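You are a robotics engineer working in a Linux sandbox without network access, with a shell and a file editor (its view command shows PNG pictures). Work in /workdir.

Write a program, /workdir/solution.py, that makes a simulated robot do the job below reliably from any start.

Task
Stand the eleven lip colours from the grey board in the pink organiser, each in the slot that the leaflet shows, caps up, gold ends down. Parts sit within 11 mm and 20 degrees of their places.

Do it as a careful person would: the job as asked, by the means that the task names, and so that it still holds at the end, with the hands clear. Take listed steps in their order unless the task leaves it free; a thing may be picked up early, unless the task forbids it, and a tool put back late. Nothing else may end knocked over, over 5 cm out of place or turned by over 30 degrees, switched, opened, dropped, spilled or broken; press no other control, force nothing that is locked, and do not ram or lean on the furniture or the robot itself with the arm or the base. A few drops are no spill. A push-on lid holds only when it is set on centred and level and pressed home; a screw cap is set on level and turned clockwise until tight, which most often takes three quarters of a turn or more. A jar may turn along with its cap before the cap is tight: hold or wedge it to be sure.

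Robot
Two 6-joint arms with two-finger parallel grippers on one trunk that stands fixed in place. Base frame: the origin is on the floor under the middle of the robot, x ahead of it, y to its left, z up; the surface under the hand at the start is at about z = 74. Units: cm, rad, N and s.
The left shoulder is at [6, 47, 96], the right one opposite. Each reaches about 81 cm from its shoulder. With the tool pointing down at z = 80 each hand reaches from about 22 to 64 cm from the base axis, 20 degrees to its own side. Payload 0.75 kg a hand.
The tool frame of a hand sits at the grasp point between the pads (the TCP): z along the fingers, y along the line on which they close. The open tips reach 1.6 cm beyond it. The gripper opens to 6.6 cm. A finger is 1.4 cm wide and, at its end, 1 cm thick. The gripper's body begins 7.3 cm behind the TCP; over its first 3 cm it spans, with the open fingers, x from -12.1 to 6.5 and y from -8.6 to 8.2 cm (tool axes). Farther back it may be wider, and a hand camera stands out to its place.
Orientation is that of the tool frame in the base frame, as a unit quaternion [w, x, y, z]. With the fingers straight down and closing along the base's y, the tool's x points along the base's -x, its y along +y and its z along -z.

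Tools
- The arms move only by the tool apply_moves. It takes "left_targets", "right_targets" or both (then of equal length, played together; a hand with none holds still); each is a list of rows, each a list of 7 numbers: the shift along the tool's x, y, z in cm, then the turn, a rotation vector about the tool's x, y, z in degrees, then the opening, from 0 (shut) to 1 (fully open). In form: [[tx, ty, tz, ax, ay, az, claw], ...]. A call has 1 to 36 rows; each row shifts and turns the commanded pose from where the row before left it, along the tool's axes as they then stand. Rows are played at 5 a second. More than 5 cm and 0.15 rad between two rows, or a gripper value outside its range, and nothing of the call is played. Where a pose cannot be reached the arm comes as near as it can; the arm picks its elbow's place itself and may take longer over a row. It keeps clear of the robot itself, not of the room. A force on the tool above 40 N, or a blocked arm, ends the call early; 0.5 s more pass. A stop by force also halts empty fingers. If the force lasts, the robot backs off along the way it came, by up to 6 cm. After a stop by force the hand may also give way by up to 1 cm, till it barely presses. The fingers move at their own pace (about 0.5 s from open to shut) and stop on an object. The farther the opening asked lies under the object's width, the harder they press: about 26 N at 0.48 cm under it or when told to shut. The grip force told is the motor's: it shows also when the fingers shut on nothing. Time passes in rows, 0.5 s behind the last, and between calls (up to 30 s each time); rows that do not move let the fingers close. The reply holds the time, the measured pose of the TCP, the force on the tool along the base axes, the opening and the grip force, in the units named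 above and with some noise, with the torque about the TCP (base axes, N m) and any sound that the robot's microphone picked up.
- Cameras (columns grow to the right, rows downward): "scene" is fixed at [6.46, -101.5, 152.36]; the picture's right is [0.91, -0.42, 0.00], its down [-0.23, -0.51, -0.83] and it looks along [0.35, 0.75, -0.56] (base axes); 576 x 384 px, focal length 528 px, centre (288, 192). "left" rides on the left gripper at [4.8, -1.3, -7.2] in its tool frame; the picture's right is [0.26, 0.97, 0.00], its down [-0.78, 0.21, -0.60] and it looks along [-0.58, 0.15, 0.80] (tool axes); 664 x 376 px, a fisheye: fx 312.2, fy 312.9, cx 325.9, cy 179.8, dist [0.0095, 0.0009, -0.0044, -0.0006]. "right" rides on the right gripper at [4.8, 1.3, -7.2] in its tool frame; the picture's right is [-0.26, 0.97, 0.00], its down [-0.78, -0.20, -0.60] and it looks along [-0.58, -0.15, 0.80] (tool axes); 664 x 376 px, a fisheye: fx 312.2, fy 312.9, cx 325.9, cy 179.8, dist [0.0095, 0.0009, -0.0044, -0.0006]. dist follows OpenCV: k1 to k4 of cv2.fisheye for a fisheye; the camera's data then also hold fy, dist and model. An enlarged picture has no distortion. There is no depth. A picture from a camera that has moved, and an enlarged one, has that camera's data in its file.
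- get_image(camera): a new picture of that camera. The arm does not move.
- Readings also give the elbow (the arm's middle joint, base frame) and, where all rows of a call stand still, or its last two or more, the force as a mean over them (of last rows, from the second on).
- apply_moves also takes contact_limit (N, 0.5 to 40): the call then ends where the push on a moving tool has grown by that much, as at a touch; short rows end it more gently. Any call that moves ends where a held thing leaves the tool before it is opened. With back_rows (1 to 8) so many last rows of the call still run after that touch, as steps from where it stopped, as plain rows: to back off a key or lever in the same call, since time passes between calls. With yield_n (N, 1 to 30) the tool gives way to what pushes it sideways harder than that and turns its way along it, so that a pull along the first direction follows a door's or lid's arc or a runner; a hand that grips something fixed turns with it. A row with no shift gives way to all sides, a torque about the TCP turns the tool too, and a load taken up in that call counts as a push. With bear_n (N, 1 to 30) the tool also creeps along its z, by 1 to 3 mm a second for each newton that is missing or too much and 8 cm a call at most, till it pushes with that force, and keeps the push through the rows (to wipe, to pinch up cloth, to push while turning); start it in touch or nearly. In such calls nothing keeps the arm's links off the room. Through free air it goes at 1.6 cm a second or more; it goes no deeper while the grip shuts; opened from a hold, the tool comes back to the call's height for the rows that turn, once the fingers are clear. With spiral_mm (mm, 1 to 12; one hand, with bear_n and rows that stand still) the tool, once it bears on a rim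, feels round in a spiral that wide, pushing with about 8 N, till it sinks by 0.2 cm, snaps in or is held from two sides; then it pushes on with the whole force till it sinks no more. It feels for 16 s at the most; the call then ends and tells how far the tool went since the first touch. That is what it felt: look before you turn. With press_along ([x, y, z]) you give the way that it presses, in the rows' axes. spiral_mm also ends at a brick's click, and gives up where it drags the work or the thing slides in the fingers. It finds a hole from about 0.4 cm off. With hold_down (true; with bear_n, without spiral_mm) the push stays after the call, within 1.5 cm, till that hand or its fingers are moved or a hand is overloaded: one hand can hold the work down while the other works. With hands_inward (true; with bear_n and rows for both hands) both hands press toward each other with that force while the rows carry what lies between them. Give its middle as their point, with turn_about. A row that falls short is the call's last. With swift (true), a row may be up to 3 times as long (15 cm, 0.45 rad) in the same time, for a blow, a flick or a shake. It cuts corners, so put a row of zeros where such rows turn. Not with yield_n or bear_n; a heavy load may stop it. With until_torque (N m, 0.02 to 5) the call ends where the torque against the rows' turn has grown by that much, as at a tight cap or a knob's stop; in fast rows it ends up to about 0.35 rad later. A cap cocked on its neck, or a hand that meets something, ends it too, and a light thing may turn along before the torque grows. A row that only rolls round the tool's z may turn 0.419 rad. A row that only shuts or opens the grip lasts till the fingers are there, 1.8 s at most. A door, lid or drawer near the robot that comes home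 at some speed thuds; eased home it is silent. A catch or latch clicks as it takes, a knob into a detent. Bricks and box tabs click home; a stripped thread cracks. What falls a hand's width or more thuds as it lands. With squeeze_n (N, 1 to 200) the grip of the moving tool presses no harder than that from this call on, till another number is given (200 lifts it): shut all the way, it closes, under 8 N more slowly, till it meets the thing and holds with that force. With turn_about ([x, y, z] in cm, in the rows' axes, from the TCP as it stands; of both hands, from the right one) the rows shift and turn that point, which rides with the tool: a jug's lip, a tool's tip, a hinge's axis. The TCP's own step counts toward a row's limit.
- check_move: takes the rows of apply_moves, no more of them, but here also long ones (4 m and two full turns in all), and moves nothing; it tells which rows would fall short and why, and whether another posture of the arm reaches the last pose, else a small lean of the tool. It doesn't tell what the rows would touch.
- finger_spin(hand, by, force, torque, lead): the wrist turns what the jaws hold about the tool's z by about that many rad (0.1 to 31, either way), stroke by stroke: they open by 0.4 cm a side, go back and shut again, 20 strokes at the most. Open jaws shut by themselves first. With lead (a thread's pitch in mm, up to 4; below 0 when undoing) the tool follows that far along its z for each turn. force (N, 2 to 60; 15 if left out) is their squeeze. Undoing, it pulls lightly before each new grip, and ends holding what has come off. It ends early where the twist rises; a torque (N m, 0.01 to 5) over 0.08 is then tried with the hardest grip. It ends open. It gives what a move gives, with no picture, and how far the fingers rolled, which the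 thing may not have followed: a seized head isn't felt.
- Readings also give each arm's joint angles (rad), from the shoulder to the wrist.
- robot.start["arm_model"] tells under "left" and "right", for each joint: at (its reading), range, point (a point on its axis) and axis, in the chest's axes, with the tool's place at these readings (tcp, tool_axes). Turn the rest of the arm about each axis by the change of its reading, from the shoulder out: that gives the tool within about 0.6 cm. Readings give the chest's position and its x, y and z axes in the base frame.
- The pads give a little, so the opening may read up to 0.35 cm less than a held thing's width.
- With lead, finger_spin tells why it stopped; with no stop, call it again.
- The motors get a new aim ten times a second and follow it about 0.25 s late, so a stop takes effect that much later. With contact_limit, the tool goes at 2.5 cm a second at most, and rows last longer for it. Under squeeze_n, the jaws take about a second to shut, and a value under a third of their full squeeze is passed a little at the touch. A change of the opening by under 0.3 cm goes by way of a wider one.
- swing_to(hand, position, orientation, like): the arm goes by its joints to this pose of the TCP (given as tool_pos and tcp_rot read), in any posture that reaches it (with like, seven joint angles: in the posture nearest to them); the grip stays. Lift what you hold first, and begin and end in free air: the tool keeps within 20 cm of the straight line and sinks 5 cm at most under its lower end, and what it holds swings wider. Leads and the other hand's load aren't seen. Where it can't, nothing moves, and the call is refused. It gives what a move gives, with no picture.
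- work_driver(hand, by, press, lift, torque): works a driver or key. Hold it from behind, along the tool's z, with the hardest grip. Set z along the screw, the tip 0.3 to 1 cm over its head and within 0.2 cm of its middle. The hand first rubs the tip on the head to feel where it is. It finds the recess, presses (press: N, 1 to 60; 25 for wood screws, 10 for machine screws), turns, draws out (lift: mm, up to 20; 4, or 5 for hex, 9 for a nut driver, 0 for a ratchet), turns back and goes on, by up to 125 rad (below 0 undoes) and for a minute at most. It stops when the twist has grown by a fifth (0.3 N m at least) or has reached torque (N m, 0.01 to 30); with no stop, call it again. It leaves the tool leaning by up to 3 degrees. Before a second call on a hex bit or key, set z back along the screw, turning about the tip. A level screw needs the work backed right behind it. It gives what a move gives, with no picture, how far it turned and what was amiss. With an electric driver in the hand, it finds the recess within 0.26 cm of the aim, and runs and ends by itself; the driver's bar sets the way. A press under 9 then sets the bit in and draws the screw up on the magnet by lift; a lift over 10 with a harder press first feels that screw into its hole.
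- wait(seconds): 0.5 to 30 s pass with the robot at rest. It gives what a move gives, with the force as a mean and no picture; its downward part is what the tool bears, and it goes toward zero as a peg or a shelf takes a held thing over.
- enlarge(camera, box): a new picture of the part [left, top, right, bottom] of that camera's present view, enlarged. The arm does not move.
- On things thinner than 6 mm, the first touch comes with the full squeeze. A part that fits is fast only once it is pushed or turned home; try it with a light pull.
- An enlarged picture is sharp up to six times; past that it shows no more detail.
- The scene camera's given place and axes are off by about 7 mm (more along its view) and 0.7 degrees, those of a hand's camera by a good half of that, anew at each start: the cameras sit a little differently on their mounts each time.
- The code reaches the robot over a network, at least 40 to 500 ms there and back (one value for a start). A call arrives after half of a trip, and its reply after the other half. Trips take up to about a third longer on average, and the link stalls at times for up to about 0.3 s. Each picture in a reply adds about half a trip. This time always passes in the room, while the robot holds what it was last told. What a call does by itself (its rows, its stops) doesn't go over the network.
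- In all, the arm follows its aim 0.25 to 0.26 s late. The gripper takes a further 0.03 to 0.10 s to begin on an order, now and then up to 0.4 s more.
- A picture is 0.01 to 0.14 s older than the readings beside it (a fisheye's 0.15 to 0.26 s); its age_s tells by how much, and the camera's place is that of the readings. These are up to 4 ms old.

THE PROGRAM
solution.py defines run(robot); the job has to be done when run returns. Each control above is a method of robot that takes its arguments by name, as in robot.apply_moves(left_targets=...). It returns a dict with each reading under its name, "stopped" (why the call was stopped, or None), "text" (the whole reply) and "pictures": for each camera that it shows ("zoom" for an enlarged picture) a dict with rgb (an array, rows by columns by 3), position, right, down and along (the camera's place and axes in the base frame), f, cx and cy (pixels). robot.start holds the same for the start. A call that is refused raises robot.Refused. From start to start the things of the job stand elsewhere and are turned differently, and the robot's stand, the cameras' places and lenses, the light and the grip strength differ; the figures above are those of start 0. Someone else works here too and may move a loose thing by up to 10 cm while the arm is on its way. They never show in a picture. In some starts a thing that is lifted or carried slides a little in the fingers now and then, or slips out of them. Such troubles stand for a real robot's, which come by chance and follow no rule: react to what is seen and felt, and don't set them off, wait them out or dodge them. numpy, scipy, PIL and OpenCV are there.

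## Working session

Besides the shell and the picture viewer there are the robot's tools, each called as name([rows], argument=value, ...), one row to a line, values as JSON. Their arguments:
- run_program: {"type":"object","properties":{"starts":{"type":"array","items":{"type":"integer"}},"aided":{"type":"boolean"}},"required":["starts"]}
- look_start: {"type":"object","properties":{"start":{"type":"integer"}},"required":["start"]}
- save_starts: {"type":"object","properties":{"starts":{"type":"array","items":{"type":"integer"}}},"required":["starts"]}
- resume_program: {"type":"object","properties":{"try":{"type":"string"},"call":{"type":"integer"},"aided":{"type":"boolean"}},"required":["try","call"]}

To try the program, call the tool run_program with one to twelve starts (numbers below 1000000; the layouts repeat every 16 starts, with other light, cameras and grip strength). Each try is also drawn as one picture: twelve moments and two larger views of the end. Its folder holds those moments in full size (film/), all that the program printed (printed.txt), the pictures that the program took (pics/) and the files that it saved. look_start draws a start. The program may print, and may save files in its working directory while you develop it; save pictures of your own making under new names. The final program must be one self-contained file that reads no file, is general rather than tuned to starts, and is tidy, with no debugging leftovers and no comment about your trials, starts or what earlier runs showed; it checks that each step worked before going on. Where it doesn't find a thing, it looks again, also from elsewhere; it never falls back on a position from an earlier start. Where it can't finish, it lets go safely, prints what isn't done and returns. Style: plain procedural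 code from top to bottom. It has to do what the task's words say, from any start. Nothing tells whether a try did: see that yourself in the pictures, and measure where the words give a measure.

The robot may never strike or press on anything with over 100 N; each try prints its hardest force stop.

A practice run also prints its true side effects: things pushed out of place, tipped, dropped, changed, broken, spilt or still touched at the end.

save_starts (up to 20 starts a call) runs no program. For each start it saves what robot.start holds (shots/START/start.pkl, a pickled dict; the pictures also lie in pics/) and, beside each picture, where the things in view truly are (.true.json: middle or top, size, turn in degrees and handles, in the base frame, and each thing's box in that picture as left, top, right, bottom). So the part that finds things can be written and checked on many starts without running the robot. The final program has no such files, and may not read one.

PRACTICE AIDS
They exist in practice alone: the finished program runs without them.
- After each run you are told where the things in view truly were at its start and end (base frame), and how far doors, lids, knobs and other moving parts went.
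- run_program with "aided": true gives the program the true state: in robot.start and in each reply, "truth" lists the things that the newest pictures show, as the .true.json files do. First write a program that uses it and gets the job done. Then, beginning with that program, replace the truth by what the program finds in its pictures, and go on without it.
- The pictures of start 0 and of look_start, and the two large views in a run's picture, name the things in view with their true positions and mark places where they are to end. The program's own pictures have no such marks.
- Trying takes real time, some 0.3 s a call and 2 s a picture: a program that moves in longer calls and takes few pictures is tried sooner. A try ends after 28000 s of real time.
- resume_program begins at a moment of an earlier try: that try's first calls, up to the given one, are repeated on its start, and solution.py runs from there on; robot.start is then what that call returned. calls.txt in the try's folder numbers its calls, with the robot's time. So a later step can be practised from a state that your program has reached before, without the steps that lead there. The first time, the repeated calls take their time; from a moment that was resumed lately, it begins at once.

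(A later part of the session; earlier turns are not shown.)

```bash
cd /workdir && cat src/a_kin.py src/b_parts.py src/c_move.py
```

```text
"""Stand eleven lip colours in the stepped organiser, as its leaflet shows.

Each part is taken by its cap with slanted fingers, turned upright and lowered into its slot. A part that cannot be
taken like that where it lies is first laid down somewhere better. The arms are calibrated against the organiser's
rims, as their own cameras see them. All that is known of the world is kept in the dict w.
"""
import time

import cv2
import numpy as np
from scipy.spatial.transform import Rotation

# ---------------------------------------------------------------- geometry and kinematics
HANDS = ("right", "left")
SIDE = {"right": 1, "left": -1}
X, Y, Z = 0, 1, 2
UP = np.array([0.0, 0.0, 1.0])
JOINT_LOW = np.array([-3.054, -1.815, 0.035, -3.054, -1.833, -3.054])
JOINT_HIGH = np.array([3.054, 1.222, 3.107, 3.054, 2.199, 3.054])
JOINT_MARGIN = np.array([0.1, 0.045, 0.5, 0.12, 0.2, 0.12])
UPPER_ARM = np.array([5.955, 0.0, 30.0])
FOREARM, HAND_LENGTH = 30.0, 20.0
WRIST_TO_TOOL = np.array([[0.0, 0.0, 1.0], [0.0, 1.0, 0.0], [-1.0, 0.0, 0.0]])
FULL_OPENING = 6.6


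def norm(v):
    return np.linalg.norm(v, axis=-1)


def unit(v):
    return v / (norm(v)[..., None] + 1e-12)


def rot(axis, angle):
    """Rotation about a coordinate axis; for an array of angles, an array of matrices."""
    i, j = (axis + 1) % 3, (axis + 2) % 3
    R = np.zeros(np.shape(angle) + (3, 3))
    R[..., axis, axis] = 1
    R[..., i, i] = R[..., j, j] = np.cos(angle)
    R[..., j, i] = np.sin(angle)
    R[..., i, j] = -np.sin(angle)
    return R


def rot_vec(v):
    return cv2.Rodrigues(np.asarray(v, float))[0]


def vec_of(R):
    return Rotation.from_matrix(R).as_rotvec()


def heading(angle):
    return rot(Z, angle)[..., X]


def heading_of(v):
    return np.arctan2(v[..., Y], v[..., X])


def placed(points, p, R):
    """Points given in a frame, for one pose of that frame or an array of poses."""
    return p[..., None, :] + points @ np.swapaxes(R, -1, -2)


def grid(*axes):
    return np.stack(np.meshgrid(*axes, indexing="ij"), -1).reshape(-1, len(axes))


def shoulder(hand):
    return np.array([6.0, -47.0 * SIDE[hand], 96.0])


def forward(hand, q):
    """Place and axes of the tool at the six joint angles q."""
    s, q = SIDE[hand], np.transpose(q)
    waist = rot(Z, s * q[0])
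    forearm = waist @ rot(Y, q[1] + q[2] - np.pi / 2)
    wrist = shoulder(hand) + waist @ rot(Y, q[1]) @ UPPER_ARM + FOREARM * forearm[..., X]
    R = forearm @ rot(X, s * q[3]) @ rot(Y, q[4]) @ rot(X, s * q[5]) @ WRIST_TO_TOOL
    return wrist + HAND_LENGTH * R[..., Z], R


def inverse(hand, p, R):
    """Joint angles (elbow up, wrist not flipped) for a tool pose; beyond the arm's length the elbow is straight."""
    s = SIDE[hand]
    wrist = p - HAND_LENGTH * R[..., Z] - shoulder(hand)
    a, b = norm(UPPER_ARM), FOREARM
    d = np.clip(norm(wrist), 5, a + b - 1e-3)
    turn, rise = heading_of(wrist), np.arcsin(unit(wrist)[..., Z])
    lift = np.arctan2(UPPER_ARM[Z], UPPER_ARM[X]) - rise - np.arccos((a * a + d * d - b * b) / (2 * a * d))
    pitch = np.arccos((b * b + d * d - a * a) / (2 * b * d)) - rise
    M = rot(Y, -pitch) @ rot(Z, -turn) @ R @ WRIST_TO_TOOL.T
    return np.stack([s * turn, lift, pitch - lift + np.pi / 2, s * np.arctan2(M[..., 1, 0], -M[..., 2, 0]),
                     np.arccos(np.clip(M[..., 0, 0], -1, 1)), s * np.arctan2(M[..., 0, 1], M[..., 0, 2])], -1)


def strain(hand, p, R):
    """What a pose costs the arm: 0 if easy, more if stretched or with a straight wrist, infinite out of range."""
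    q = inverse(hand, p, R)
    elbow, bend, rolls = q[..., 2], q[..., 4], np.abs(q[..., [3, 5]])
    inside = np.all((q > JOINT_LOW + JOINT_MARGIN) & (q < JOINT_HIGH - JOINT_MARGIN), -1) & (bend > 0.28)
    cost = np.maximum(0.9 - elbow, 0) + 3 * np.maximum(q[..., 1] - 1.1, 0) + np.maximum(0.5 - bend, 0) + np.maximum(rolls - [2.4, 2.75], 0).sum(-1)
    return np.where(inside, 0.5 * cost, np.inf)


def robust_fit(miss, x, mean, covariance, noise, tolerance):
    """Values near the mean that make miss(x) small, where misses beyond the tolerance count little; and their covariance."""
    prior = np.linalg.inv(covariance)
    for _ in range(3):
        r = miss(x)
        J = np.column_stack([(miss(x + step) - r) / 1e-4 for step in 1e-4 * np.eye(len(x))])
        weight = 1 / (1 + (r / tolerance) ** 2) / noise ** 2
        information = prior + J.T @ (J * weight[:, None])
        x = x - np.linalg.solve(information, J.T @ (weight * r) + prior @ (x - mean))
    return x, np.linalg.inv(information)


# ---------------------------------------------------------------- the things of the job
PITCH, WALL, SLOT_DEPTH = 2.7, 0.3, 3.0
RIM = (3.4, 4.6, 5.8)  # rim heights of the front, middle and back row
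BOARD_HALF = np.array([14.5, 29.0])
# length, radius, length of the lower part (coloured body or gold end), where the cap begins, row
KINDS = {"gloss": (10.6, 0.9, 6.9, 7.2, 2), "tint": (8.8, 0.9, 5.65, 5.95, 1), "lipstick": (7.5, 1.0, 3.0, 3.0, 0)}
# The leaflet's steps; each row from left to right, seen from the low front.
LEAFLET = (("gloss", ("red", "yellow", "purple", "green")),
           ("tint", ("blue", "orange", "pink", "teal")),
           ("lipstick", ("black", "white", None, "brown")))
# w["estimate"] holds, for each arm, the errors of its joints and of its camera's mount, then the organiser's pose.
ARM_ERRORS = {"right": slice(0, 12), "left": slice(12, 24)}
ORGANISER = slice(24, 28)


def leaflet_parts():
    """One record a lip colour: 'foot' is its lower end, 'axis' points from there to the cap."""
    parts = []
    for kind, colours in LEAFLET:
        length, radius, lower, cap, row = KINDS[kind]
        for column, colour in enumerate(colours):
            if colour:
                paint = {"gloss": (colour, "white"), "tint": (colour, "black"), "lipstick": ("gold", colour)}[kind]
                parts.append(dict(name=f"{colour} {kind}", kind=kind, length=length, radius=radius, lower=lower,
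                                  cap=cap, paint=paint, row=row, column=column, state="lost", foot=None, axis=None))
    return parts


def parts_that_are(w, state):
    return [part for part in w["parts"] if part["state"] == state]


def middle(part):
    return part["foot"] + part["axis"] * part["length"] / 2


def organiser_pose(w):
    pose = w["estimate"][ORGANISER]
    return pose[:3], rot(Z, pose[3])


def board_height(w):
    return w["estimate"][ORGANISER][Z]


def slot_mouth(w, part):
    """Middle of the part's slot at the height of its rim."""
    place, R = organiser_pose(w)
    return place + R @ [(part["column"] - 1.5) * PITCH, (part["row"] - 1) * PITCH, RIM[part["row"]]]


def stood(w, part):
    """A copy of the part that stands in its slot."""
    return dict(part, state="standing", foot=slot_mouth(w, part) - SLOT_DEPTH * UP, axis=UP)


def carried(held, p, R):
    """A part given in the tool's frame, where it is at this tool pose."""
    return dict(held, state="held", foot=p + R @ held["foot"], axis=R @ held["axis"])


def on_board(w, points):
    """Points in the board's axes: x away from the robot, y to the left, z above the felt."""
    x, y, turn = w["board"]
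    return (points - [x, y, board_height(w)]) @ rot(Z, turn)


def from_board(w, points):
    x, y, turn = w["board"]
    return points @ rot(Z, -turn) + [x, y, board_height(w)]


# ---------------------------------------------------------------- clearance
def box_points(low, high, step):
    points = grid(*[np.linspace(a, b, int(np.ceil((b - a) / step)) + 1) for a, b in zip(low, high)])
    return points[np.any((points == low) | (points == high), axis=1)]


def finger_section(z):
    """Extent of a finger at z in the tool frame: least x, greatest x, thickness."""
    return (np.interp(z, [-7.3, -4.7, 1.6], [-2.9, -3.15, -0.6]),
            np.interp(z, [-7.3, -4.8, -3.5, 1.6], [2.0, 2.5, 1.5, 0.7]),
            np.interp(z, [-4.0, 1.6], [2.7, 0.7]))


def finger_points(gap):
    points = []
    for z in (1.6, 0.8, 0, -0.8, -1.8, -3, -4.5, -6):
        low, high, thick = finger_section(z)
        points += [(x, side * (gap / 2 + y), z) for x in np.linspace(low, high, 3) for y in (0, thick) for side in (1, -1)]
    return np.array(points)


BODY = np.vstack([box_points([-3.6, -8.4, -10.5], [2.9, 8.4, -7.3], 2.2),  # the bar that carries the fingers
                  box_points([3.6, -2.6, -9.6], [6.3, 2.6, -7.2], 2.7),  # the hand camera
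                  box_points([-3.5, -3.5, -24], [3.5, 3.5, -11], 4.4),  # motor and wrist
                  [(x, y, z) for y in (-2.2, 0, 2.2) for x, z in  # the bracket on the other side
                   ((-12.1, -12.1), (-10.9, -9.9), (-9, -10.7), (-7.1, -11.3), (-5, -11), (-8.4, -14))]])


def rod_points(part):
    return part["foot"][..., None, :] + np.linspace(0, part["length"], 9)[:, None] * part["axis"][..., None, :]


def rod_distance(points, part):
    d = points - middle(part)
    along = d @ part["axis"]
    across = np.sqrt(np.maximum((d * d).sum(-1) - along ** 2, 0)) - part["radius"]
    along = np.abs(along) - part["length"] / 2
    return np.minimum(np.maximum(across, along), 0) + np.hypot(np.maximum(across, 0), np.maximum(along, 0))


def organiser_distance(w, points):
    place, R = organiser_pose(w)
    local = (points - place) @ R
    nearest = np.inf
    for row, height in enumerate(RIM):
        d = np.abs(local - [0, (row - 1) * PITCH, 0]) - [2 * PITCH + WALL / 2, (PITCH + WALL) / 2, height]
        nearest = np.minimum(nearest, norm(np.maximum(d, 0)) + np.minimum(d.max(-1), 0))
    return nearest


def room_distance(w, points):
    """Distance to the robot's platform, and to the space kept for the leaflet behind the board and the things beside it."""
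    platform = np.maximum(points[:, X] - 17.5, points[:, Z] - 84.3)
    x, y, z = on_board(w, points).T
    leaflet = np.maximum((BOARD_HALF[X] + 4 + 0.7 * z - x) * 0.82, z - 27)
    left = np.maximum(BOARD_HALF[Y] + 4.5 - y, z - 9 - np.clip(y - BOARD_HALF[Y] - 4.5, 0, 7))
    right = np.maximum(BOARD_HALF[Y] + 5 + y, z - 4)
    return np.min([platform, leaflet, left, right], 0)


def clearance(w, points, but=None):
    """Distance from each point to the nearest thing but the board and the given part; true up to 4 cm."""
    flat = points.reshape(-1, 3)
    nearest = room_distance(w, flat)

    def within(corners, margin):
        index = np.flatnonzero(flat[:, Z] < corners[:, Z].max() + margin)
        for axis in (Y, X):
            value = flat[index, axis]
            index = index[(value > corners[:, axis].min() - margin) & (value < corners[:, axis].max() + margin)]
        return index

    near = within(organiser_pose(w)[0][None], 11)
    nearest[near] = np.minimum(nearest[near], organiser_distance(w, flat[near]))
    for part in w["parts"]:
        if part["state"] in ("lying", "standing") and not (but and part["name"] == but["name"]):
            near = within(rod_points(part), 5)
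            nearest[near] = np.minimum(nearest[near], rod_distance(flat[near], part))
    return nearest.reshape(points.shape[:-1])


def hand_clearance(w, p, R, gap, but=None):
    """Least room round the fingers, and round the rest of the hand, which must also clear the board."""
    body = placed(BODY, p, R)
    return (clearance(w, placed(finger_points(gap), p, R), but).min(-1),
            np.minimum(clearance(w, body), body[..., Z] - board_height(w)).min(-1))


# ---------------------------------------------------------------- moving
# Friction makes each joint rest short of its command, by about this much after a move down and after a move up its range.
FIRST_LAG = np.array([[-0.002, -0.033, -0.017, -0.004, -0.006, -0.004], [0.002, 0.004, 0.0, 0.004, 0.006, 0.004]])
LAG_SPREAD = np.array([0.012, 0.035, 0.025, 0.015, 0.015, 0.015])
PARKED = np.array([0.55, -0.55, 2.05, 0.0, 1.6, 0.0])


def pose_read(reply, hand):
    w, x, y, z = reply[hand + "_tcp_rot"]
    return np.array(reply[hand + "_tool_pos"]), Rotation.from_quat([x, y, z, w]).as_matrix()


def note(w, reply):
    for hand in HANDS:
        w[hand].update(q=inverse(hand, *pose_read(reply, hand)), gap=reply[hand + "_gripper_width"],
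                       force=np.array(reply[hand + "_wrist_force"]))
    return reply


def tool_pose(w, hand, q=None):
    """Where the tool truly is at these joint readings, or at the last ones."""
    return forward(hand, (w[hand]["q"] if q is None else q) + w["estimate"][ARM_ERRORS[hand]][:6])


def joints_for(w, hand, p, R):
    return inverse(hand, p, R) - w["estimate"][ARM_ERRORS[hand]][:6]


def rest(w, hand):
    """Command the pose in which the arm is, so that the command is known again."""
    arm = w[hand]
    p, R = forward(hand, arm["q"])
    x, y, z, s = Rotation.from_matrix(R).as_quat()
    arm["command"] = arm["q"].copy()
    try:
        note(w, w["robot"].swing_to(hand=hand, position=p.tolist(), orientation=[s, x, y, z], like=np.insert(arm["q"], 2, 0).tolist()))
    except w["robot"].Refused:
        note(w, w["robot"].wait(seconds=0.5))


def rows_through(hand, commands, opening, pace):
    """Rows that lead through these joint commands, then stand still while the arm settles."""
    rows = []
    for a, b in zip(commands, commands[1:]):
        if np.any(a != b):
            shares = np.linspace(0, 1, 25)
            p, R = forward(hand, a + shares[:, None] * (b - a))
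            needed = np.maximum(norm(np.diff(p, axis=0)) / pace, norm(vec_of(np.swapaxes(R[:-1], 1, 2) @ R[1:])) / 0.135)
            needed = np.r_[0, np.cumsum(np.maximum(needed, np.abs(b - a).max() / 24 / 0.14))]
            shares = np.interp(np.linspace(0, needed[-1], 2 + int(needed[-1])), needed, shares)
            p, R = forward(hand, a + shares[:, None] * (b - a))
            rows += [[*(R[i].T @ (p[i + 1] - p[i])), *np.degrees(vec_of(R[i].T @ R[i + 1])), opening] for i in range(len(p) - 1)]
    return np.array(rows + 2 * [[0, 0, 0, 0, 0, 0, opening]]).tolist()


def follow(w, hand, path, pace=3.5, free_air=False):
    """Move through joint readings, commanding each joint ahead by its lag. False if the move was stopped."""
    arm = w[hand]
    if free_air:
        arm["lag"] = arm["usual_lag"].copy()
    path = np.vstack([arm["q"], path])
    commands, going = [arm["command"]], np.zeros(6)
    for a, b in zip(path, path[1:]):
        moves = np.abs(b - a) > 2e-4
        lag = np.where(b > a, arm["lag"][1], arm["lag"][0])
        turns_back = moves & (np.sign(b - a) != going) & ((a + lag - commands[-1]) * np.sign(b - a) > 0.004)
        commands.append(np.where(turns_back, a + lag, commands[-1]))
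        commands.append(np.clip(np.where(moves, b + lag, commands[-1]), JOINT_LOW + 0.02, JOINT_HIGH - 0.02))
        going = np.where(moves, np.sign(b - a), going)
    rows = rows_through(hand, commands, arm["opening"], pace)
    for first in range(0, len(rows), 36):
        reply = note(w, w["robot"].apply_moves(**{hand + "_targets": rows[first:first + 36]}))
        if reply["stopped"] or "out of reach" in reply["text"]:
            rest(w, hand)
            return False
    if np.abs(arm["q"] - path[-1]).max() > 0.12:
        rest(w, hand)
        return False
    arm["command"] = commands[-1]
    went = going == [[-1], [1]]
    lag = np.clip(arm["command"] - arm["q"], FIRST_LAG - LAG_SPREAD, FIRST_LAG + LAG_SPREAD)
    if free_air:
        arm["usual_lag"] += 0.4 * (lag - arm["usual_lag"]) * (went & (np.abs(path[-1] - path[-2]) > 0.04))
    arm["lag"] = np.where(went, np.clip(lag, arm["usual_lag"] - LAG_SPREAD / 3, arm["usual_lag"] + LAG_SPREAD / 3), arm["lag"])
    return True


def line(w, hand, start, end):
    """Joint readings along the straight way from one tool pose to another."""
    turn = vec_of(end[1] @ start[1].T)
    shares = np.linspace(0, 1, 2 + int(max(norm(end[0] - start[0]) / 2.5, norm(turn) / 0.1)))[1:, None]
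    return joints_for(w, hand, start[0] + shares * (end[0] - start[0]), Rotation.from_rotvec(shares * turn).as_matrix() @ start[1])


def shift(w, hand, step, pace=2.0):
    p, R = tool_pose(w, hand)
    return follow(w, hand, line(w, hand, (p, R), (p + step, R)), pace)


def nudge(w, hand, point, target):
    """Bring a point of the tool to the target with the arm's first three joints. Gives how far off it comes to rest."""
    q = w[hand]["q"].copy()
    for _ in range(3):
        p, R = tool_pose(w, hand, q + 1e-4 * np.eye(6)[:4] * [1, 1, 1, 0, 0, 0])
        at = p + R @ point
        q[:3] += np.linalg.solve((at[:3] - at[3]).T / 1e-4, target - at[3])
    follow(w, hand, q, 1.0)
    p, R = tool_pose(w, hand)
    return p + R @ point - target


def set_gap(w, hand, gap):
    arm = w[hand]
    arm["opening"] = gap / FULL_OPENING
    note(w, w["robot"].apply_moves(**{hand + "_targets": [[0, 0, 0, 0, 0, 0, arm["opening"]]]}))


def room_round(w, hand, q):
    """Least room round the hand and what it holds, at each of these joint readings."""
    arm = w[hand]
    p, R = tool_pose(w, hand, q)
    points = placed(np.vstack([finger_points(arm["gap"]), BODY]), p, R)
    room = np.minimum(clearance(w, points), points[..., Z] - board_height(w)).min(-1)
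    if arm["held"]:
        points = placed(rod_points(arm["held"]), p, R)
        room = np.minimum(room, np.minimum(clearance(w, points), points[..., Z] - board_height(w)).min(-1) - arm["held"]["radius"])
    return room


def travel(w, hand, goal):
    """Go to joint readings by a way that keeps clear of things: direct, or up and over. False if it did not get there."""
    ends = np.array([w[hand]["q"], goal])
    p, R = tool_pose(w, hand, ends)
    inward = unit((shoulder(hand) - p) * [1, 1, 0])
    best = None
    for rise, arch, draw_in in ((0, 0, 0), (4, 0, 0), (4, 5, 0), (8, 4, 0), (8, 4, 3), (12, 6, 0), (12, 6, 6), (16, 8, 10)):
        raised = joints_for(w, hand, p + rise * UP + draw_in * inward, R)
        between = raised.mean(0)
        between[1] -= arch / 50
        path = np.array([ends[0], raised[0], between, raised[1], ends[1]] if rise else ends)
        if rise and (np.any(raised[:, 2] < 0.45) or np.any(raised[:, 4] < 0.2) or np.abs(raised - ends).max() > 1.2
                     or np.any((raised < JOINT_LOW + 0.05) | (raised > JOINT_HIGH - 0.05))):
            continue
        dense = np.vstack([np.linspace(a, b, 2 + int(np.abs(b - a).max() / 0.04)) for a, b in zip(path, path[1:])])
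        room = room_round(w, hand, dense)
        gone = np.r_[0, np.cumsum(norm(np.diff(dense, axis=0) * [50, 50, 40, 12, 20, 8]))]
        spare = (room - np.minimum(3.0, np.minimum(room[0] + 0.12 * gone, room[-1] + 0.12 * (gone[-1] - gone)) - 0.3)).min()
        if not best or spare > best[0]:
            best = (spare, path)
        if spare >= 0:
            break
    return follow(w, hand, best[1][1:], free_air=True)


def park(w, hand):
    if np.abs(w[hand]["q"] - PARKED).max() > 0.1:
        travel(w, hand, PARKED)


def use(w, hand):
    """Get the other hand out of this one's way."""
    park(w, HANDS[1 - HANDS.index(hand)])
```

```bash
cd /workdir && cat src/d_cam.py src/e_org.py
```

```text
# ---------------------------------------------------------------- cameras
def camera_mount(hand):
    return np.array([4.83, 1.28 * SIDE[hand], -7.235])


def picture_axes(picture):
    return np.column_stack([picture[name] for name in ("right", "down", "along")])


def camera_pose(w, hand, q, errors=None):
    """Where the hand's camera truly is at these joint readings."""
    errors = w["estimate"][ARM_ERRORS[hand]] if errors is None else errors
    p, R = forward(hand, q + errors[:6])
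    return p + R @ (camera_mount(hand) + errors[9:12]), R @ w[hand]["camera_axes"] @ rot_vec(errors[6:9])


def aim(w, view):
    view["position"], view["axes"] = camera_pose(w, view["hand"], view["q"])
    return view


def pixels(lens, local):
    """Pixels of points given in the camera's axes."""
    sideways, depth = local[..., :2], local[..., 2:]
    if lens.get("model") != "fisheye":
        return sideways / np.maximum(depth, 0.1) * lens["f"] + [lens["cx"], lens["cy"]]
    radius = norm(sideways)[..., None] + 1e-9
    angle = np.arctan2(radius, depth)
    bent = angle * np.polyval([*lens["dist"][::-1], 1], np.minimum(angle, 1.3) ** 2)
    return sideways / radius * bent * [lens["f"], lens["fy"]] + [lens["cx"], lens["cy"]]


def project(view, points):
    return pixels(view, (points - view["position"]) @ view["axes"])


def take_view(w, hand, part=None):
    """A picture from the hand's camera; with a part, enlarged round it."""
    arm = w[hand]
    time.sleep(0.3)  # a picture is older than its readings, so the arm must have been still for a while
    if part is None:
        picture = w["robot"].get_image(camera=hand)["pictures"][hand]
    else:
        position, axes = camera_pose(w, hand, arm["q"])
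        size = np.array(arm["lens"]["rgb"].shape[1::-1])
        around = (rod_points(part)[:, None] - position) @ axes + 2.0 * heading(np.arange(8) * np.pi / 4)
        at = np.clip(pixels(arm["lens"], around).reshape(-1, 2), 0, size)
        half = int(np.clip(np.ptp(at, axis=0).max() / 2, 70, size[1] // 2))
        centre = np.clip((at.min(0) + at.max(0)) / 2, half, size - half).astype(int)
        picture = w["robot"].enlarge(camera=hand, box=np.r_[centre - half, centre + half].tolist())["pictures"]["zoom"]
    R = picture_axes(picture) @ arm["camera_axes"].T
    arm["q"] = inverse(hand, picture["position"] - arm["camera_offset"] - R @ camera_mount(hand), R)
    return aim(w, dict(picture, hand=hand, q=arm["q"], gap=arm["gap"], held=arm["held"]))


def sample(image, at):
    """The image at these pixels; not a number outside it."""
    flat = at.reshape(len(at), -1, 2).astype(np.float32)
    values = cv2.remap(image, flat, None, cv2.INTER_LINEAR, borderValue=(np.nan,) * 3)
    return values.reshape(at.shape[:-1] + image.shape[2:])


def in_picture(view, points, margin=4):
    at = project(view, points)
    return np.all((at > margin) & (at < np.array(view["rgb"].shape[1::-1]) - margin), -1)


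def behind_fingers(w, view, points):
    """Which points the hand's own fingers hide from its camera."""
    p, R = tool_pose(w, view["hand"], view["q"])
    eye, local = (view["position"] - p) @ R, (points - p) @ R
    ray = unit(local - eye)
    hidden = ray[..., Z] < 0.2
    for z in np.r_[np.arange(-7.4, -4.6, 0.25), np.arange(-4.4, 1.9, 0.6)]:
        way = (z - eye[Z]) / np.maximum(ray[..., Z], 1e-3)
        x, y = eye[X] + way * ray[..., X], np.abs(eye[Y] + way * ray[..., Y]) - view["gap"] / 2
        low, high, thick = finger_section(z)
        hidden |= (way > 0) & (local[..., Z] > z) & (x > low - 0.1) & (x < high + 0.15) & (y > 0.14) & (y < (thick + 0.1 if z > -4.5 else 6))
    return hidden


def behind_things(w, view, points, but=None):
    """Which points the organiser or a part hides from the camera."""
    ray = points[:, None] + unit(view["position"] - points)[:, None] * np.arange(0.7, 14, 0.6)[:, None]
    hidden = organiser_distance(w, ray).min(1) < -0.05
    parts = parts_that_are(w, "lying") + parts_that_are(w, "standing")
    if view["held"]:
        parts.append(carried(view["held"], *tool_pose(w, view["hand"], view["q"])))
    for part in parts:
        if not (but and part["name"] == but["name"]):
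            hidden |= rod_distance(ray, part).min(1) < (0.35 if part["state"] == "standing" else 0.1)
    return hidden


def viewpoints(w, hand, point, distance, tilts=(0, 15, 30, 45)):
    """Joint readings that aim the camera at the point from this distance, and the cost of each."""
    tilt, bearing, roll = np.radians(grid(tilts, np.arange(0, 360, 45), np.arange(0, 360, 30))).T
    past_fingers = rot(X, np.radians(-22 if w[hand]["held"] else -12))
    R = rot(Z, bearing) @ rot(Y, np.pi - tilt) @ rot(Z, roll) @ past_fingers @ w[hand]["camera_axes"].T
    p = point - distance * (rot(Z, bearing) @ rot(Y, np.pi - tilt))[..., Z] - R @ camera_mount(hand)
    cost = strain(hand, p, R) + tilt
    q, cost = joints_for(w, hand, p, R)[cost < np.inf], cost[cost < np.inf]
    free = room_round(w, hand, q) > 3
    return q[free], cost[free]


def look_at(w, hand, point, distance, like=None):
    """A picture of the point from above, from a posture like the given or the present one; None if there is none."""
    use(w, hand)
    if not w[hand]["held"] and w[hand]["opening"] < 1:
        set_gap(w, hand, FULL_OPENING)
    q, cost = viewpoints(w, hand, point, distance)
    if not len(q):
        return None
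    unlike = 0.1 * np.abs(q - w[hand]["q"]).max(1) if like is None else 0.6 * norm((q - like) * [2, 2, 2, 0.6, 1, 0.6])
    return take_view(w, hand) if travel(w, hand, q[np.argmin(cost + unlike)]) else None


def top_view(view, image, height, area, scale):
    """The image as seen from above on a level plane over the area (x0, y0, x1, y1); rows go along x. Also the points."""
    x, y = np.arange(area[0], area[2], 1 / scale), np.arange(area[1], area[3], 1 / scale)
    points = grid(x, y, [height]).reshape(len(x), len(y), 3)
    return sample(image, project(view, points)), points


def blur(image, sigma):
    return cv2.GaussianBlur(image, (0, 0), sigma)


# ---------------------------------------------------------------- finding the organiser, and calibrating against it
WORK_AREA = (22, -42, 74, 38)
ARM_DOUBT = np.r_[np.radians([0.8, 0.8, 0.8, 3, 3, 3, 0.5, 0.5, 0.5]), 0.5, 0.4, 0.7]
ARM_DRIFT = np.r_[np.radians([0.02, 0.02, 0.02, 0.05, 0.05, 0.05]), np.zeros(6)]
VIEW_DOUBT = np.r_[np.radians([0.12] * 3), [0.025] * 3]  # of a single picture's pose


def rim_model():
    """Points on the middle of the organiser's rims, with the direction of the rim at each and its row."""
    shares = (0.23, 0.41, 0.59, 0.77)
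    rims = [((i - 2 + t) * PITCH, (j - 1.5) * PITCH, RIM[min(j, 2)], 1, 0, 0) for j in range(4) for i in range(4) for t in shares]
    rims += [((i - 2) * PITCH, (j - 1.5 + t) * PITCH, RIM[j], 0, 1, 0) for j in range(3) for i in range(5) for t in shares]
    return np.hsplit(np.array(rims), 2)


RIM_POINTS, RIM_WAYS = rim_model()


def log_brightness(view):
    return np.log(view["rgb"].astype(np.float32).mean(2) + 10)


def ridge_image(brightness, per_cm):
    """High on thin bright bands, such as the rims."""
    return np.clip(blur(brightness, 0.13 * per_cm) - blur(brightness, 0.42 * per_cm), -0.15, 0.15)


def find_rims(view, brightness, points, ways, reach):
    """Pixel of the rim near each point, searched across it; the direction across; and how plain the rim is there."""
    at = project(view, points)
    along = project(view, points + 0.2 * ways) - at
    across = unit(along)[:, ::-1] * [-1, 1]
    half = np.abs(((project(view, points + WALL / 2 * np.cross(UP, ways)) - at) * across).sum(1))[:, None]
    steps = np.arange(-reach, reach + 0.01, 0.5)

    def level(offset):
        centre = at[:, None] + (steps + offset)[..., None] * across[:, None]
        return np.mean([sample(brightness, centre + k * along[:, None]) for k in (-1, -0.5, 0, 0.5, 1)], 0)

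    rise, fall = level(1.2 - half) - level(-1.2 - half), level(half - 1.2) - level(half + 1.2)
    offset, strength = peaks(np.minimum(rise, fall) + 0.3 * (rise + fall), steps)
    return at + offset[:, None] * across, across, strength


def peaks(scores, steps):
    """Place and height of the maximum in each row of scores."""
    scores = np.nan_to_num(scores)
    rows, best = np.arange(len(scores)), np.argmax(scores[:, 1:-1], 1) + 1
    before, top, after = scores[rows, best - 1], scores[rows, best], scores[rows, best + 1]
    return steps[best] + (steps[1] - steps[0]) * np.clip((before - after) / (2 * (before - 2 * top + after) - 1e-9), -1, 1), top


def fit_organiser(w, view):
    """Fit the estimate to the rims in a view. Gives (share of the rims in view that were found, estimate, covariance)."""
    hand = view["hand"]
    mean = np.r_[w["estimate"], np.zeros(6)]
    covariance = np.diag(np.r_[np.zeros(28), VIEW_DOUBT ** 2])
    covariance[:28, :28] = w["covariance"]

    def posed(x):
        position, axes = camera_pose(w, hand, view["q"], x[ARM_ERRORS[hand]])
        camera = dict(view, position=position + x[31:34], axes=axes @ rot_vec(x[28:31]))
        return camera, x[ORGANISER][:3], rot(Z, x[ORGANISER][3])

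    def seen_at(x, points):
        camera, place, R = posed(x)
        return project(camera, placed(points, place, R))

    camera, place, R = posed(mean)
    points = placed(RIM_POINTS, place, R)
    open_to_view = in_picture(camera, points) & ~behind_fingers(w, camera, points) & ~behind_things(w, camera, points)
    failed = (0, w["estimate"], w["covariance"])
    if open_to_view.sum() < 20:
        return failed
    model, ways = RIM_POINTS[open_to_view], RIM_WAYS[open_to_view]
    per_cm = norm(seen_at(mean, model + 0.1 * ways) - seen_at(mean, model)).mean() / 0.1
    brightness = log_brightness(view)
    smooth = blur(brightness, 0.8)

    def settle(start):
        x, spread = robust_fit(lambda x: (seen_at(x, model[::5]) - start[::5]).ravel(), mean, mean, covariance, 0.1 * per_cm, 1e3)
        for reach in np.array([0.6, 0.4, 0.25, 0.15]) * per_cm:
            camera, place, R = posed(x)
            found, across, strength = find_rims(camera, smooth, placed(model, place, R), ways @ R.T, max(reach, 2.5))
            plain = strength > 0.06
            if plain.sum() < 12:
                return failed

            def miss(x):
                return ((seen_at(x, model[plain]) - found[plain]) * across[plain]).sum(1)

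            x, spread = robust_fit(miss, x, mean, covariance, 0.05 * per_cm, reach / 5)
        hits = np.zeros(len(model), bool)
        hits[plain] = np.abs(miss(x)) < max(0.8, 0.05 * per_cm)
        return min(hits[ways[:, axis] == 1].sum() / (np.sum(ways[:, axis] == 1) + 2) for axis in (X, Y)), x[:28], spread[:28, :28]

    # Slide and turn the whole pattern over the picture, as far as the estimate is in doubt.
    expected = seen_at(mean, model)
    slope = np.array([(seen_at(mean + step, model[:1]) - expected[:1])[0] / 1e-4 for step in 1e-4 * np.eye(34)])
    doubt = np.clip(3 * np.sqrt(np.diag(slope.T @ covariance @ slope).max()) / per_cm, 0.9, 6)
    slides = grid(*[np.arange(-doubt, doubt + 0.01, 0.15)] * 2)
    turned = [seen_at(mean, model @ rot(Z, turn)) for turn in np.radians(np.arange(-4, 5) * min(2.5, doubt))]
    ridges = ridge_image(brightness, per_cm)
    match = np.array([np.nan_to_num(sample(ridges, pattern + per_cm * slides[:, None])).mean(1) for pattern in turned])
    best = failed
    for _ in range(3):
        turn, slide = np.unravel_index(match.argmax(), match.shape)
        if best[0] < 0.5 and match[turn, slide] > -1:
            best = max(best, settle(turned[turn] + per_cm * slides[slide]), key=lambda fit: fit[0])
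        match[:, norm(slides - slides[slide]) < 0.7] = -1

    # The pattern also fits fairly well one slot aside, so the fit must stand out from those neighbours.
    for _ in range(4):
        if not 0.3 < best[0] < 0.88:
            break
        aside = [seen_at(np.r_[best[1], np.zeros(6)], model + [x * PITCH, y * PITCH, 0]) for x, y in ((1, 0), (-1, 0), (0, 1), (0, -1))]
        rivals = [settle(start) for start in aside if np.abs((start - expected).mean(0)).max() < (doubt + 0.5) * per_cm]
        rival = max(rivals, key=lambda fit: fit[0], default=failed)
        if rival[0] <= best[0]:
            return best if rival[0] < best[0] - 0.07 else failed
        best = rival
    return best


def accept(w, view, estimate, covariance):
    w["estimate"], w["covariance"] = estimate, covariance
    aim(w, view)
    for part in w["parts"]:
        if part["state"] == "standing":
            part.update(stood(w, part))


def sight_organiser(w, view, may_have_moved=0.01, enough=0.55):
    """Improve the estimate with a view of the organiser. False if it is not seen where it is expected."""
    drift = np.zeros(28)
    drift[ARM_ERRORS[view["hand"]]] = ARM_DRIFT
    drift[ORGANISER] = may_have_moved * np.array([1, 1, 0, 0.15])
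    w["covariance"] = w["covariance"] + np.diag(drift ** 2)
    share, estimate, covariance = fit_organiser(w, view)
    if share > enough:
        accept(w, view, estimate, covariance)
    return share > enough


def search_organiser(w, view):
    """Look for the pattern of rims all over a view, in every heading. True if it is found."""
    scale, half = 5, 38
    brightness = log_brightness(view)
    ridges = []
    for height in RIM:
        top, points = top_view(view, brightness, board_height(w) + height, WORK_AREA, scale)
        ridges.append(np.nan_to_num(ridge_image(top, 1.3 * scale)))
    guesses = []
    for turn in np.radians(np.arange(0, 360, 5)):
        match = 0
        for height, image in zip(RIM, ridges):
            cells = np.round(RIM_POINTS[RIM_POINTS[:, Z] == height] @ rot(Z, -turn) * scale).astype(int) + half
            pattern = np.zeros((2 * half + 1,) * 2, np.float32)
            pattern[cells[:, X], cells[:, Y]] = 1
            match = match + cv2.filter2D(image, -1, pattern, borderType=cv2.BORDER_CONSTANT)
        guesses.append((match.max(), *points.reshape(-1, 3)[match.argmax(), :2], turn))
    guesses = [guess for i, guess in enumerate(guesses) if guess[0] >= max(guesses[i - 1][0], guesses[(i + 1) % len(guesses)][0])]
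    covariance = w["covariance"].copy()
    loose = [24, 25, 27]
    covariance[loose, :] = covariance[:, loose] = 0
    covariance[loose, loose] = 4, 4, 0.03
    fits = []
    for _, x, y, turn in sorted(guesses, reverse=True)[:4]:
        trial = dict(w, estimate=np.r_[w["estimate"][:24], x, y, board_height(w), turn], covariance=covariance)
        trial["parts"] = [stood(trial, part) for part in w["parts"] if part["state"] == "standing"]
        fits.append(fit_organiser(trial, view))
        if fits[-1][0] > 0.8:
            break
    share, estimate, covariance = max(fits, key=lambda fit: fit[0])
    if share > 0.65:
        accept(w, view, estimate, covariance)
    return share > 0.65


def check_organiser(w, view):
    """Find the organiser in a view that should show all of it, though someone may have moved it. True if that worked."""
    return sight_organiser(w, view, 0.15, 0.8) or search_organiser(w, view) or sight_organiser(w, view)


def locate_organiser(w):
    """Find the organiser afresh, from one place after another, and confirm it from above. True if that worked."""
    for hand, x, y in (("right", 45, -5), ("left", 45, 3), ("right", 45, -17), ("left", 45, 15), ("right", 36, -5), ("left", 54, 0)):
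        view = look_at(w, hand, np.array([x, y, board_height(w) + 4]), 31)
        if view and search_organiser(w, view):
            view = look_at(w, hand, organiser_pose(w)[0] + 4.5 * UP, 25)
            if view and search_organiser(w, view):
                return True
    return False


def calibrate(w, hand):
    """Sight the organiser from postures as unlike each other as may be. Gives the views in which that worked."""
    use(w, hand)
    visited, views = [], []
    for distance in (25, 19, 23, 18, 22, 18, 21, 19, 24, 20, 22, 25):
        q, cost = viewpoints(w, hand, organiser_pose(w)[0] + 4.5 * UP, distance, (0, 20, 35, 48) if views else (0, 20, 30))
        if len(q) and len(views) < 7:
            novelty = np.min([norm((q - old) * [2, 2, 2, 1, 2, 0.6]) for old in visited], 0) if visited else -cost
            visited.append(q[np.argmax(novelty - 0.25 * np.abs(q - w[hand]["q"]).max(1) - 0.3 * cost)])
            travel(w, hand, visited[-1])
            view = take_view(w, hand)
            if sight_organiser(w, view, enough=0.78) or search_organiser(w, view):
                views.append(view)
    return views
```

```bash
cd /workdir && cat src/f_rod.py src/f_scan.py
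```

```text
# ---------------------------------------------------------------- measuring one part by its outline
DOT_RADIUS = 0.58


def rod_axes(part, side):
    """The part's own axes: x as near to the side as may be, z toward the cap."""
    y = unit(np.cross(part["axis"], side))
    return np.column_stack([np.cross(y, part["axis"]), y, part["axis"]])


def girdle(part, height, radius, square=True):
    """Points round the part at a height, in its own axes."""
    ways = heading(np.linspace(0, 2 * np.pi, 32, endpoint=False))
    if square and part["kind"] == "tint":
        ways = ways / (np.abs(ways) ** 3.5).sum(1, keepdims=True) ** (1 / 3.5)
    return ways * radius + height * UP


def rod_edges(part, eye):
    """Points on the edges that show from the eye, and the edge's direction at each; all in the part's own axes."""
    length, radius = part["length"], part["radius"]
    skin = np.vstack([girdle(part, height, radius - inset) for height, inset in
                      ((0, 0.12), (0.12, 0), (length - 0.3, 0), (length - 0.09, 0.09), (length, 0.3))])
    seen = (skin - eye) @ rod_axes(dict(axis=unit(length / 2 * UP - eye)), np.array([0.6, 0.7, 0.4]))
    flat = seen[:, :2] / seen[:, 2:]
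    hull = cv2.convexHull(flat.astype(np.float32), returnPoints=False)[:, 0]
    hull = np.r_[hull, hull[0]]
    way = np.r_[0, np.cumsum(norm(np.diff(skin[hull], axis=0)) ** 0.7)]
    lines = [np.column_stack([np.interp(np.linspace(0, way[-1], 49), way, skin[hull, i]) for i in range(3)])]
    for height in {part["lower"], part["cap"]}:
        ring = girdle(part, height, radius)
        ring = np.roll(ring, 16 - np.argmax(unit(ring * [1, 1, 0]) @ eye), 0)
        lines.append(ring[10:23])
    if eye[Z] > length + 1:
        top = girdle(part, length, radius - 0.2 if part["kind"] == "lipstick" else DOT_RADIUS, square=False)
        lines.append(np.vstack([top, top[0]])[::2])
    return np.vstack([(line[1:] + line[:-1]) / 2 for line in lines]), np.vstack([unit(np.diff(line, axis=0)) for line in lines])


def edge_image(rgb, sigma):
    """Edges as vectors at twice their angle, with a length from 0 (none) to 1 (plain)."""
    smooth = blur(np.log(rgb.astype(np.float32) + 25), sigma)
    dx, dy = (cv2.Sobel(smooth, -1, *order) * sigma / 8 for order in ((1, 0), (0, 1)))
    edges = np.dstack([(dx * dx - dy * dy).sum(2), 2 * (dx * dy).sum(2)])
    size = norm(edges)[..., None] + 1e-9
    return edges / (size + 0.05 * np.sqrt(size))


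def fit_rod(w, view, part, side, doubt):
    """The part as it best fits the edges in a view, and how well (0 to 1).

    The doubt is how far it may be from where it is thought to be: along its own x, y and z, and tilted about x and y."""
    pivot = (part["length"] - GRIP_BELOW_TOP if part["state"] == "held" else part["length"] / 2) * UP
    axes = rod_axes(part, side)
    centre = part["foot"] + axes @ pivot
    per_cm = view["f"] / norm(centre - view["position"])
    edges = edge_image(view["rgb"], max(1.0, 0.025 * per_cm))
    random = np.random.default_rng(0)

    def posed(x):
        R = axes @ rot(X, x[..., 3]) @ rot(Y, x[..., 4])
        return centre + x[..., :3] @ axes.T - R @ pivot, R

    best = np.zeros((1, 5))
    for spread, count, keep, haze in ((1, 5000, 40, 0.09), (0.2, 2500, 20, 0.06), (0.1, 1200, 10, 0.035), (0.05, 600, 5, 0.02),
                                      (0.025, 400, 3, 0.01), (0.012, 300, 1, 0.01)):
        foot, R = posed(best[0])
        model, ways = rod_edges(part, (view["position"] - foot) @ R)
        points = placed(model, foot, R)
        shown = in_picture(view, points) & ~behind_fingers(w, view, points) & ~behind_things(w, view, points, part)
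        if shown.sum() < 20:
            return part, 0
        along = project(view, points + 0.1 * ways @ R.T) - project(view, points)
        angle = 2 * np.arctan2(along[shown, X], -along[shown, Y])
        steps = np.maximum(spread * doubt, np.minimum(doubt, 2.5 * spread * np.array([0.3, 0.3, 0.6, 0.06, 0.06])))
        x = np.vstack([best, np.resize(best, (count, 5)) + random.uniform(-1, 1, (count, 5)) * steps])
        found = np.nan_to_num(sample(blur(edges, haze * per_cm), project(view, placed(model[shown], *posed(x)))))
        scores = (found[..., 0] * np.cos(angle) + found[..., 1] * np.sin(angle)).mean(1)
        order = np.argsort(-scores * (1 - 0.04 * ((x / doubt) ** 2).sum(1)))[:keep]
        best = x[order]
    foot, R = posed(best[0])
    return dict(part, foot=foot, axis=R[:, Z]), scores[order[0]]


# ---------------------------------------------------------------- finding the board and the parts on it
# Colours against the felt's, as logarithms: red over green, blue over green, brightness.
PAINTS = {"red": (0.9, 0, -0.2), "yellow": (0.22, -1.12, 0), "purple": (0.42, 0.57, -0.05), "green": (-0.6, -0.47, -0.2),
          "blue": (-0.39, 0.44, -0.1), "orange": (0.55, -0.5, 0.1), "pink": (0.5, 0.2, 0.38), "teal": (-0.66, -0.06, 0.17),
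          "brown": (0.39, -0.24, -0.4), "gold": (0.17, -0.5, 0.25), "white": (0.02, -0.06, 0.62), "black": (0.03, -0.02, -0.7)}


def colours_of(w, view):
    """The picture in the terms of PAINTS."""
    red, green, blue = np.moveaxis(np.log(blur(view["rgb"].astype(np.float32), 0.8) + 6), 2, 0)
    return np.dstack([red - green, blue - green, (red + green + blue) / 3]) - w[view["hand"]]["felt"]


def likeness(colours, paint):
    """How like the paint each colour is, from 0 to 1; it may be somewhat paler or deeper, lighter or darker."""
    hue, brightness = np.array(PAINTS[paint][:2], np.float32), PAINTS[paint][2]
    depth = np.clip(colours[..., :2] @ hue / (hue @ hue), 0.75, 1.35)[..., None]
    lighter = np.clip(colours[..., 2] - brightness, -9 * (paint != "black"), 9 * (paint != "white"))
    miss = (norm(colours[..., :2] - depth * hue) / (0.06 + 0.07 * norm(hue))) ** 2 + (np.maximum(np.abs(lighter) - 0.25, 0) / 0.13) ** 2
    return np.nan_to_num(np.exp(-miss / 2)).astype(np.float32)


def board_view(w, view, height, area, scale):
    """The colours as seen from above, blank where the hand or the organiser is in the way or the view is too flat."""
    fingers = placed(finger_points(view["gap"]), *tool_pose(w, view["hand"], view["q"])).reshape(-1, 6, 2, 3)
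    shapes = [fingers[i:i + 2, :, side].reshape(-1, 3) for i in range(len(fingers) - 1) for side in (0, 1)]
    for row, rim in enumerate(RIM):
        corners = grid([-5.6, 5.6], (row - 1) * PITCH + np.array([-1.55, 1.55]), [0, rim])
        shapes.append(placed(corners, *organiser_pose(w)))
    shapes += [part["foot"] + np.vstack([girdle(part, 0, 1), girdle(part, part["length"], 1.6)])
               for part in w["parts"] if part["state"] == "standing"]
    colours = colours_of(w, view)
    for shape in shapes:
        cv2.fillConvexPoly(colours, cv2.convexHull(project(view, shape).astype(np.int32)), (np.nan,) * 3)
    top, points = top_view(view, colours, board_height(w) + height, area, scale)
    ray = unit(points - view["position"])
    top[(ray[..., Z] > -0.5) | (ray @ view["axes"][:, Z] < 0.55)] = np.nan
    return top, points


def learn_felt(w, hand, views):
    """Take the felt's colour from round the organiser, where all that is not felt is wood, and so less blue."""
    w[hand]["felt"] = np.zeros(3, np.float32)
    x, y, _ = organiser_pose(w)[0]
    colours = np.vstack([board_view(w, view, 0, (x - 10, y - 14, x + 10, y + 14), 2)[0].reshape(-1, 3) for view in views])
    colours = colours[np.isfinite(colours[:, 0])]
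    colours = colours[np.argsort(colours[:, 1] - colours[:, 0])][len(colours) * 2 // 5:len(colours) * 9 // 10]
    w[hand]["felt"] = np.median(colours, 0)


def fit_board(w, views):
    """Lay the board's rectangle over as much felt and as little wood as may be."""
    scale, area, evidence = 2, (20, -58, 78, 48), 0
    for view in views:
        top, points = board_view(w, view, 0, area, scale)
        felt = (norm(top[..., :2]) < 0.09) & (np.abs(top[..., 2]) < 0.4)
        wood = (top[..., 1] - top[..., 0] < -0.2) & (top[..., 2] > 0.1)
        evidence = evidence + felt - wood.astype(np.float32)
    evidence = np.clip(evidence, -1, 1)
    offsets = grid(*[np.arange(-34 * scale, 34 * scale + 1) / scale] * 2, [0])
    fits = []
    for turn in np.radians(np.arange(-12, 12.1, 1)):
        inside = np.clip((BOARD_HALF - np.abs(offsets @ rot(Z, turn))[:, :2]).min(1) + 0.5, 0, 1).reshape(68 * scale + 1, -1)
        match = cv2.filter2D(evidence, -1, (inside / inside.sum()).astype(np.float32), borderType=cv2.BORDER_CONSTANT)
        fits.append((match.max(), *points.reshape(-1, 3)[match.argmax(), :2], turn))
    w["board"] = np.array(max(fits)[1:])


def lying_at(part, centre, turn):
    return dict(part, state="lying", axis=heading(turn), foot=centre - heading(turn) * part["length"] / 2)


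def match_parts(w, view):
    """For each lost part, how much the likeliest place in a view looks like it, and the part lying there."""
    scale, (x, y, _) = 3, view["position"]
    top, points = board_view(w, view, 1, (x - 30, y - 30, x + 30, y + 30), scale)
    shade = cv2.medianBlur(np.clip(128 + 100 * np.nan_to_num(top[..., 2]), 0, 255).astype(np.uint8), 23)
    top[..., 2] -= 0.8 * np.minimum(shade / np.float32(100) - 1.28, 0.15)
    top[on_board(w, points)[..., X] > BOARD_HALF[X] + 14] = np.nan
    for part in parts_that_are(w, "lying"):
        top[rod_distance(points, part) < 0.3] = np.nan
    parts = parts_that_are(w, "lost")
    maps = {paint: likeness(top, paint) for part in parts for paint in part["paint"]}
    offsets = grid(*[np.arange(-7 * scale, 7 * scale + 1) / scale] * 2, [0]).reshape(14 * scale + 1, -1, 3)

    def stands_out(paint, turn, start, end):
        along, across, _ = np.moveaxis(offsets @ rot(Z, turn), 2, 0)
        outside = np.maximum(np.abs(along - (start + end) / 2) - (end - start) / 2, np.abs(across) - 0.85)
        core, fringe = np.clip(-3 * outside, 0, 1), np.clip(1.5 - 3 * np.abs(outside - 0.8), 0, 1)
        stencil = (core / core.sum() - 1.2 * fringe / fringe.sum()).astype(np.float32)
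        return np.maximum(cv2.filter2D(maps[paint], -1, stencil, borderType=cv2.BORDER_CONSTANT), 0)

    matches = []
    for part in parts:
        half, fits = part["length"] / 2, []
        for turn in np.radians(np.arange(0, 360, 9)):
            match = stands_out(part["paint"][0], turn, -half, part["lower"] - half) * stands_out(part["paint"][1], turn, part["cap"] - half, half)
            fits.append((np.sqrt(match.max()), turn, *points.reshape(-1, 3)[match.argmax()]))
        score, turn, x, y, _ = max(fits)
        matches.append((score, part, lying_at(part, np.array([x, y, board_height(w) + part["radius"]]), turn)))
    return sorted(matches, key=lambda match: -match[0])


def paint_match(w, view, part):
    """How well the colours along a lying part are its own, from 0 to 1; None if the view does not show enough of it."""
    toward = unit(view["position"] - middle(part))
    side = unit(np.cross(part["axis"], toward))
    if toward[Z] < 0.5 or abs(toward @ part["axis"]) > 0.8:
        return None
    colours = colours_of(w, view)
    around = (rod_points(part)[:, None] + np.outer([-3, -2.2, 2.2, 3], side)).reshape(-1, 1, 3)
    shade = np.median(np.nan_to_num(sample(colours, project(view, around))[..., 2]))
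    match = 1
    for paint, (start, end) in zip(part["paint"], ((0, part["lower"]), (part["cap"], part["length"]))):
        along, across = grid(np.linspace(start + 0.4, end - 0.4, 10), np.linspace(-0.55, 0.55, 5)).T
        points = part["foot"] + np.outer(along, part["axis"]) + np.outer(across, side) + 0.75 * np.cross(side, part["axis"])
        shown = in_picture(view, points) & ~behind_fingers(w, view, points) & ~behind_things(w, view, points, part)
        if shown.mean() < 0.8:
            return None
        match *= likeness(sample(colours, project(view, points[shown, None])) - [0, 0, 0.8 * min(shade, 0.15)], paint).mean()
    return np.sqrt(match)


def scan(w, view):
    """Note which lying parts a view no longer shows where they were, and which lost ones it shows. Gives doubtful places."""
    for part in parts_that_are(w, "lying"):
        match = paint_match(w, view, part)
        if match is not None and match < 0.12:
            part["state"] = "lost"
    doubtful = []
    for score, part, guess in match_parts(w, view) if parts_that_are(w, "lost") else []:
        if score > 0.25 and all(rod_distance(rod_points(guess), other).min() > 0 for other in parts_that_are(w, "lying")):
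            fit, quality = fit_rod(w, view, guess, np.cross(UP, guess["axis"]), np.array([0.5, 0.1, 0.7, 0.01, 0.3]))
            if quality > 0.3 and (paint_match(w, view, fit) or 0) > 0.42:
                part.update(lying_at(part, middle(fit), heading_of(fit["axis"])))
            elif score > 0.33:
                doubtful.append((part, middle(guess)))
    return doubtful


def look_from_either_hand(w, point, distance):
    for hand in HANDS if point[Y] < w["board"][1] else HANDS[::-1]:
        view = look_at(w, hand, point, distance)
        if view:
            return view


def find_parts(w, wanted):
    """Look from place after place, the likeliest first, till these parts are found. False if one stays lost."""
    spots = list(from_board(w, np.vstack([grid([-7, 7], [-20, 0, 20], [1]), grid([-15, 0, 15], [-30, -10, 10, 30], [1])])))
    hints = [(part, middle(part)) for part in wanted if part["foot"] is not None]
    visited = []
    while any(part["state"] == "lost" for part in wanted) and spots:
        hints = [(part, at) for part, at in hints if part["state"] == "lost" and all(norm((at - old)[:2]) > 3 for old in visited)]
        if hints:
            point = np.r_[hints.pop(0)[1][:2], board_height(w) + 1]
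        else:
            point = spots.pop(int(np.argmin(norm(np.array(spots) - visited[0]))) if visited and len(spots) <= 12 else 0)
        visited.append(point)
        view = look_from_either_hand(w, point, 25)
        if view:
            hints += scan(w, view)
    return all(part["state"] != "lost" for part in wanted)
```

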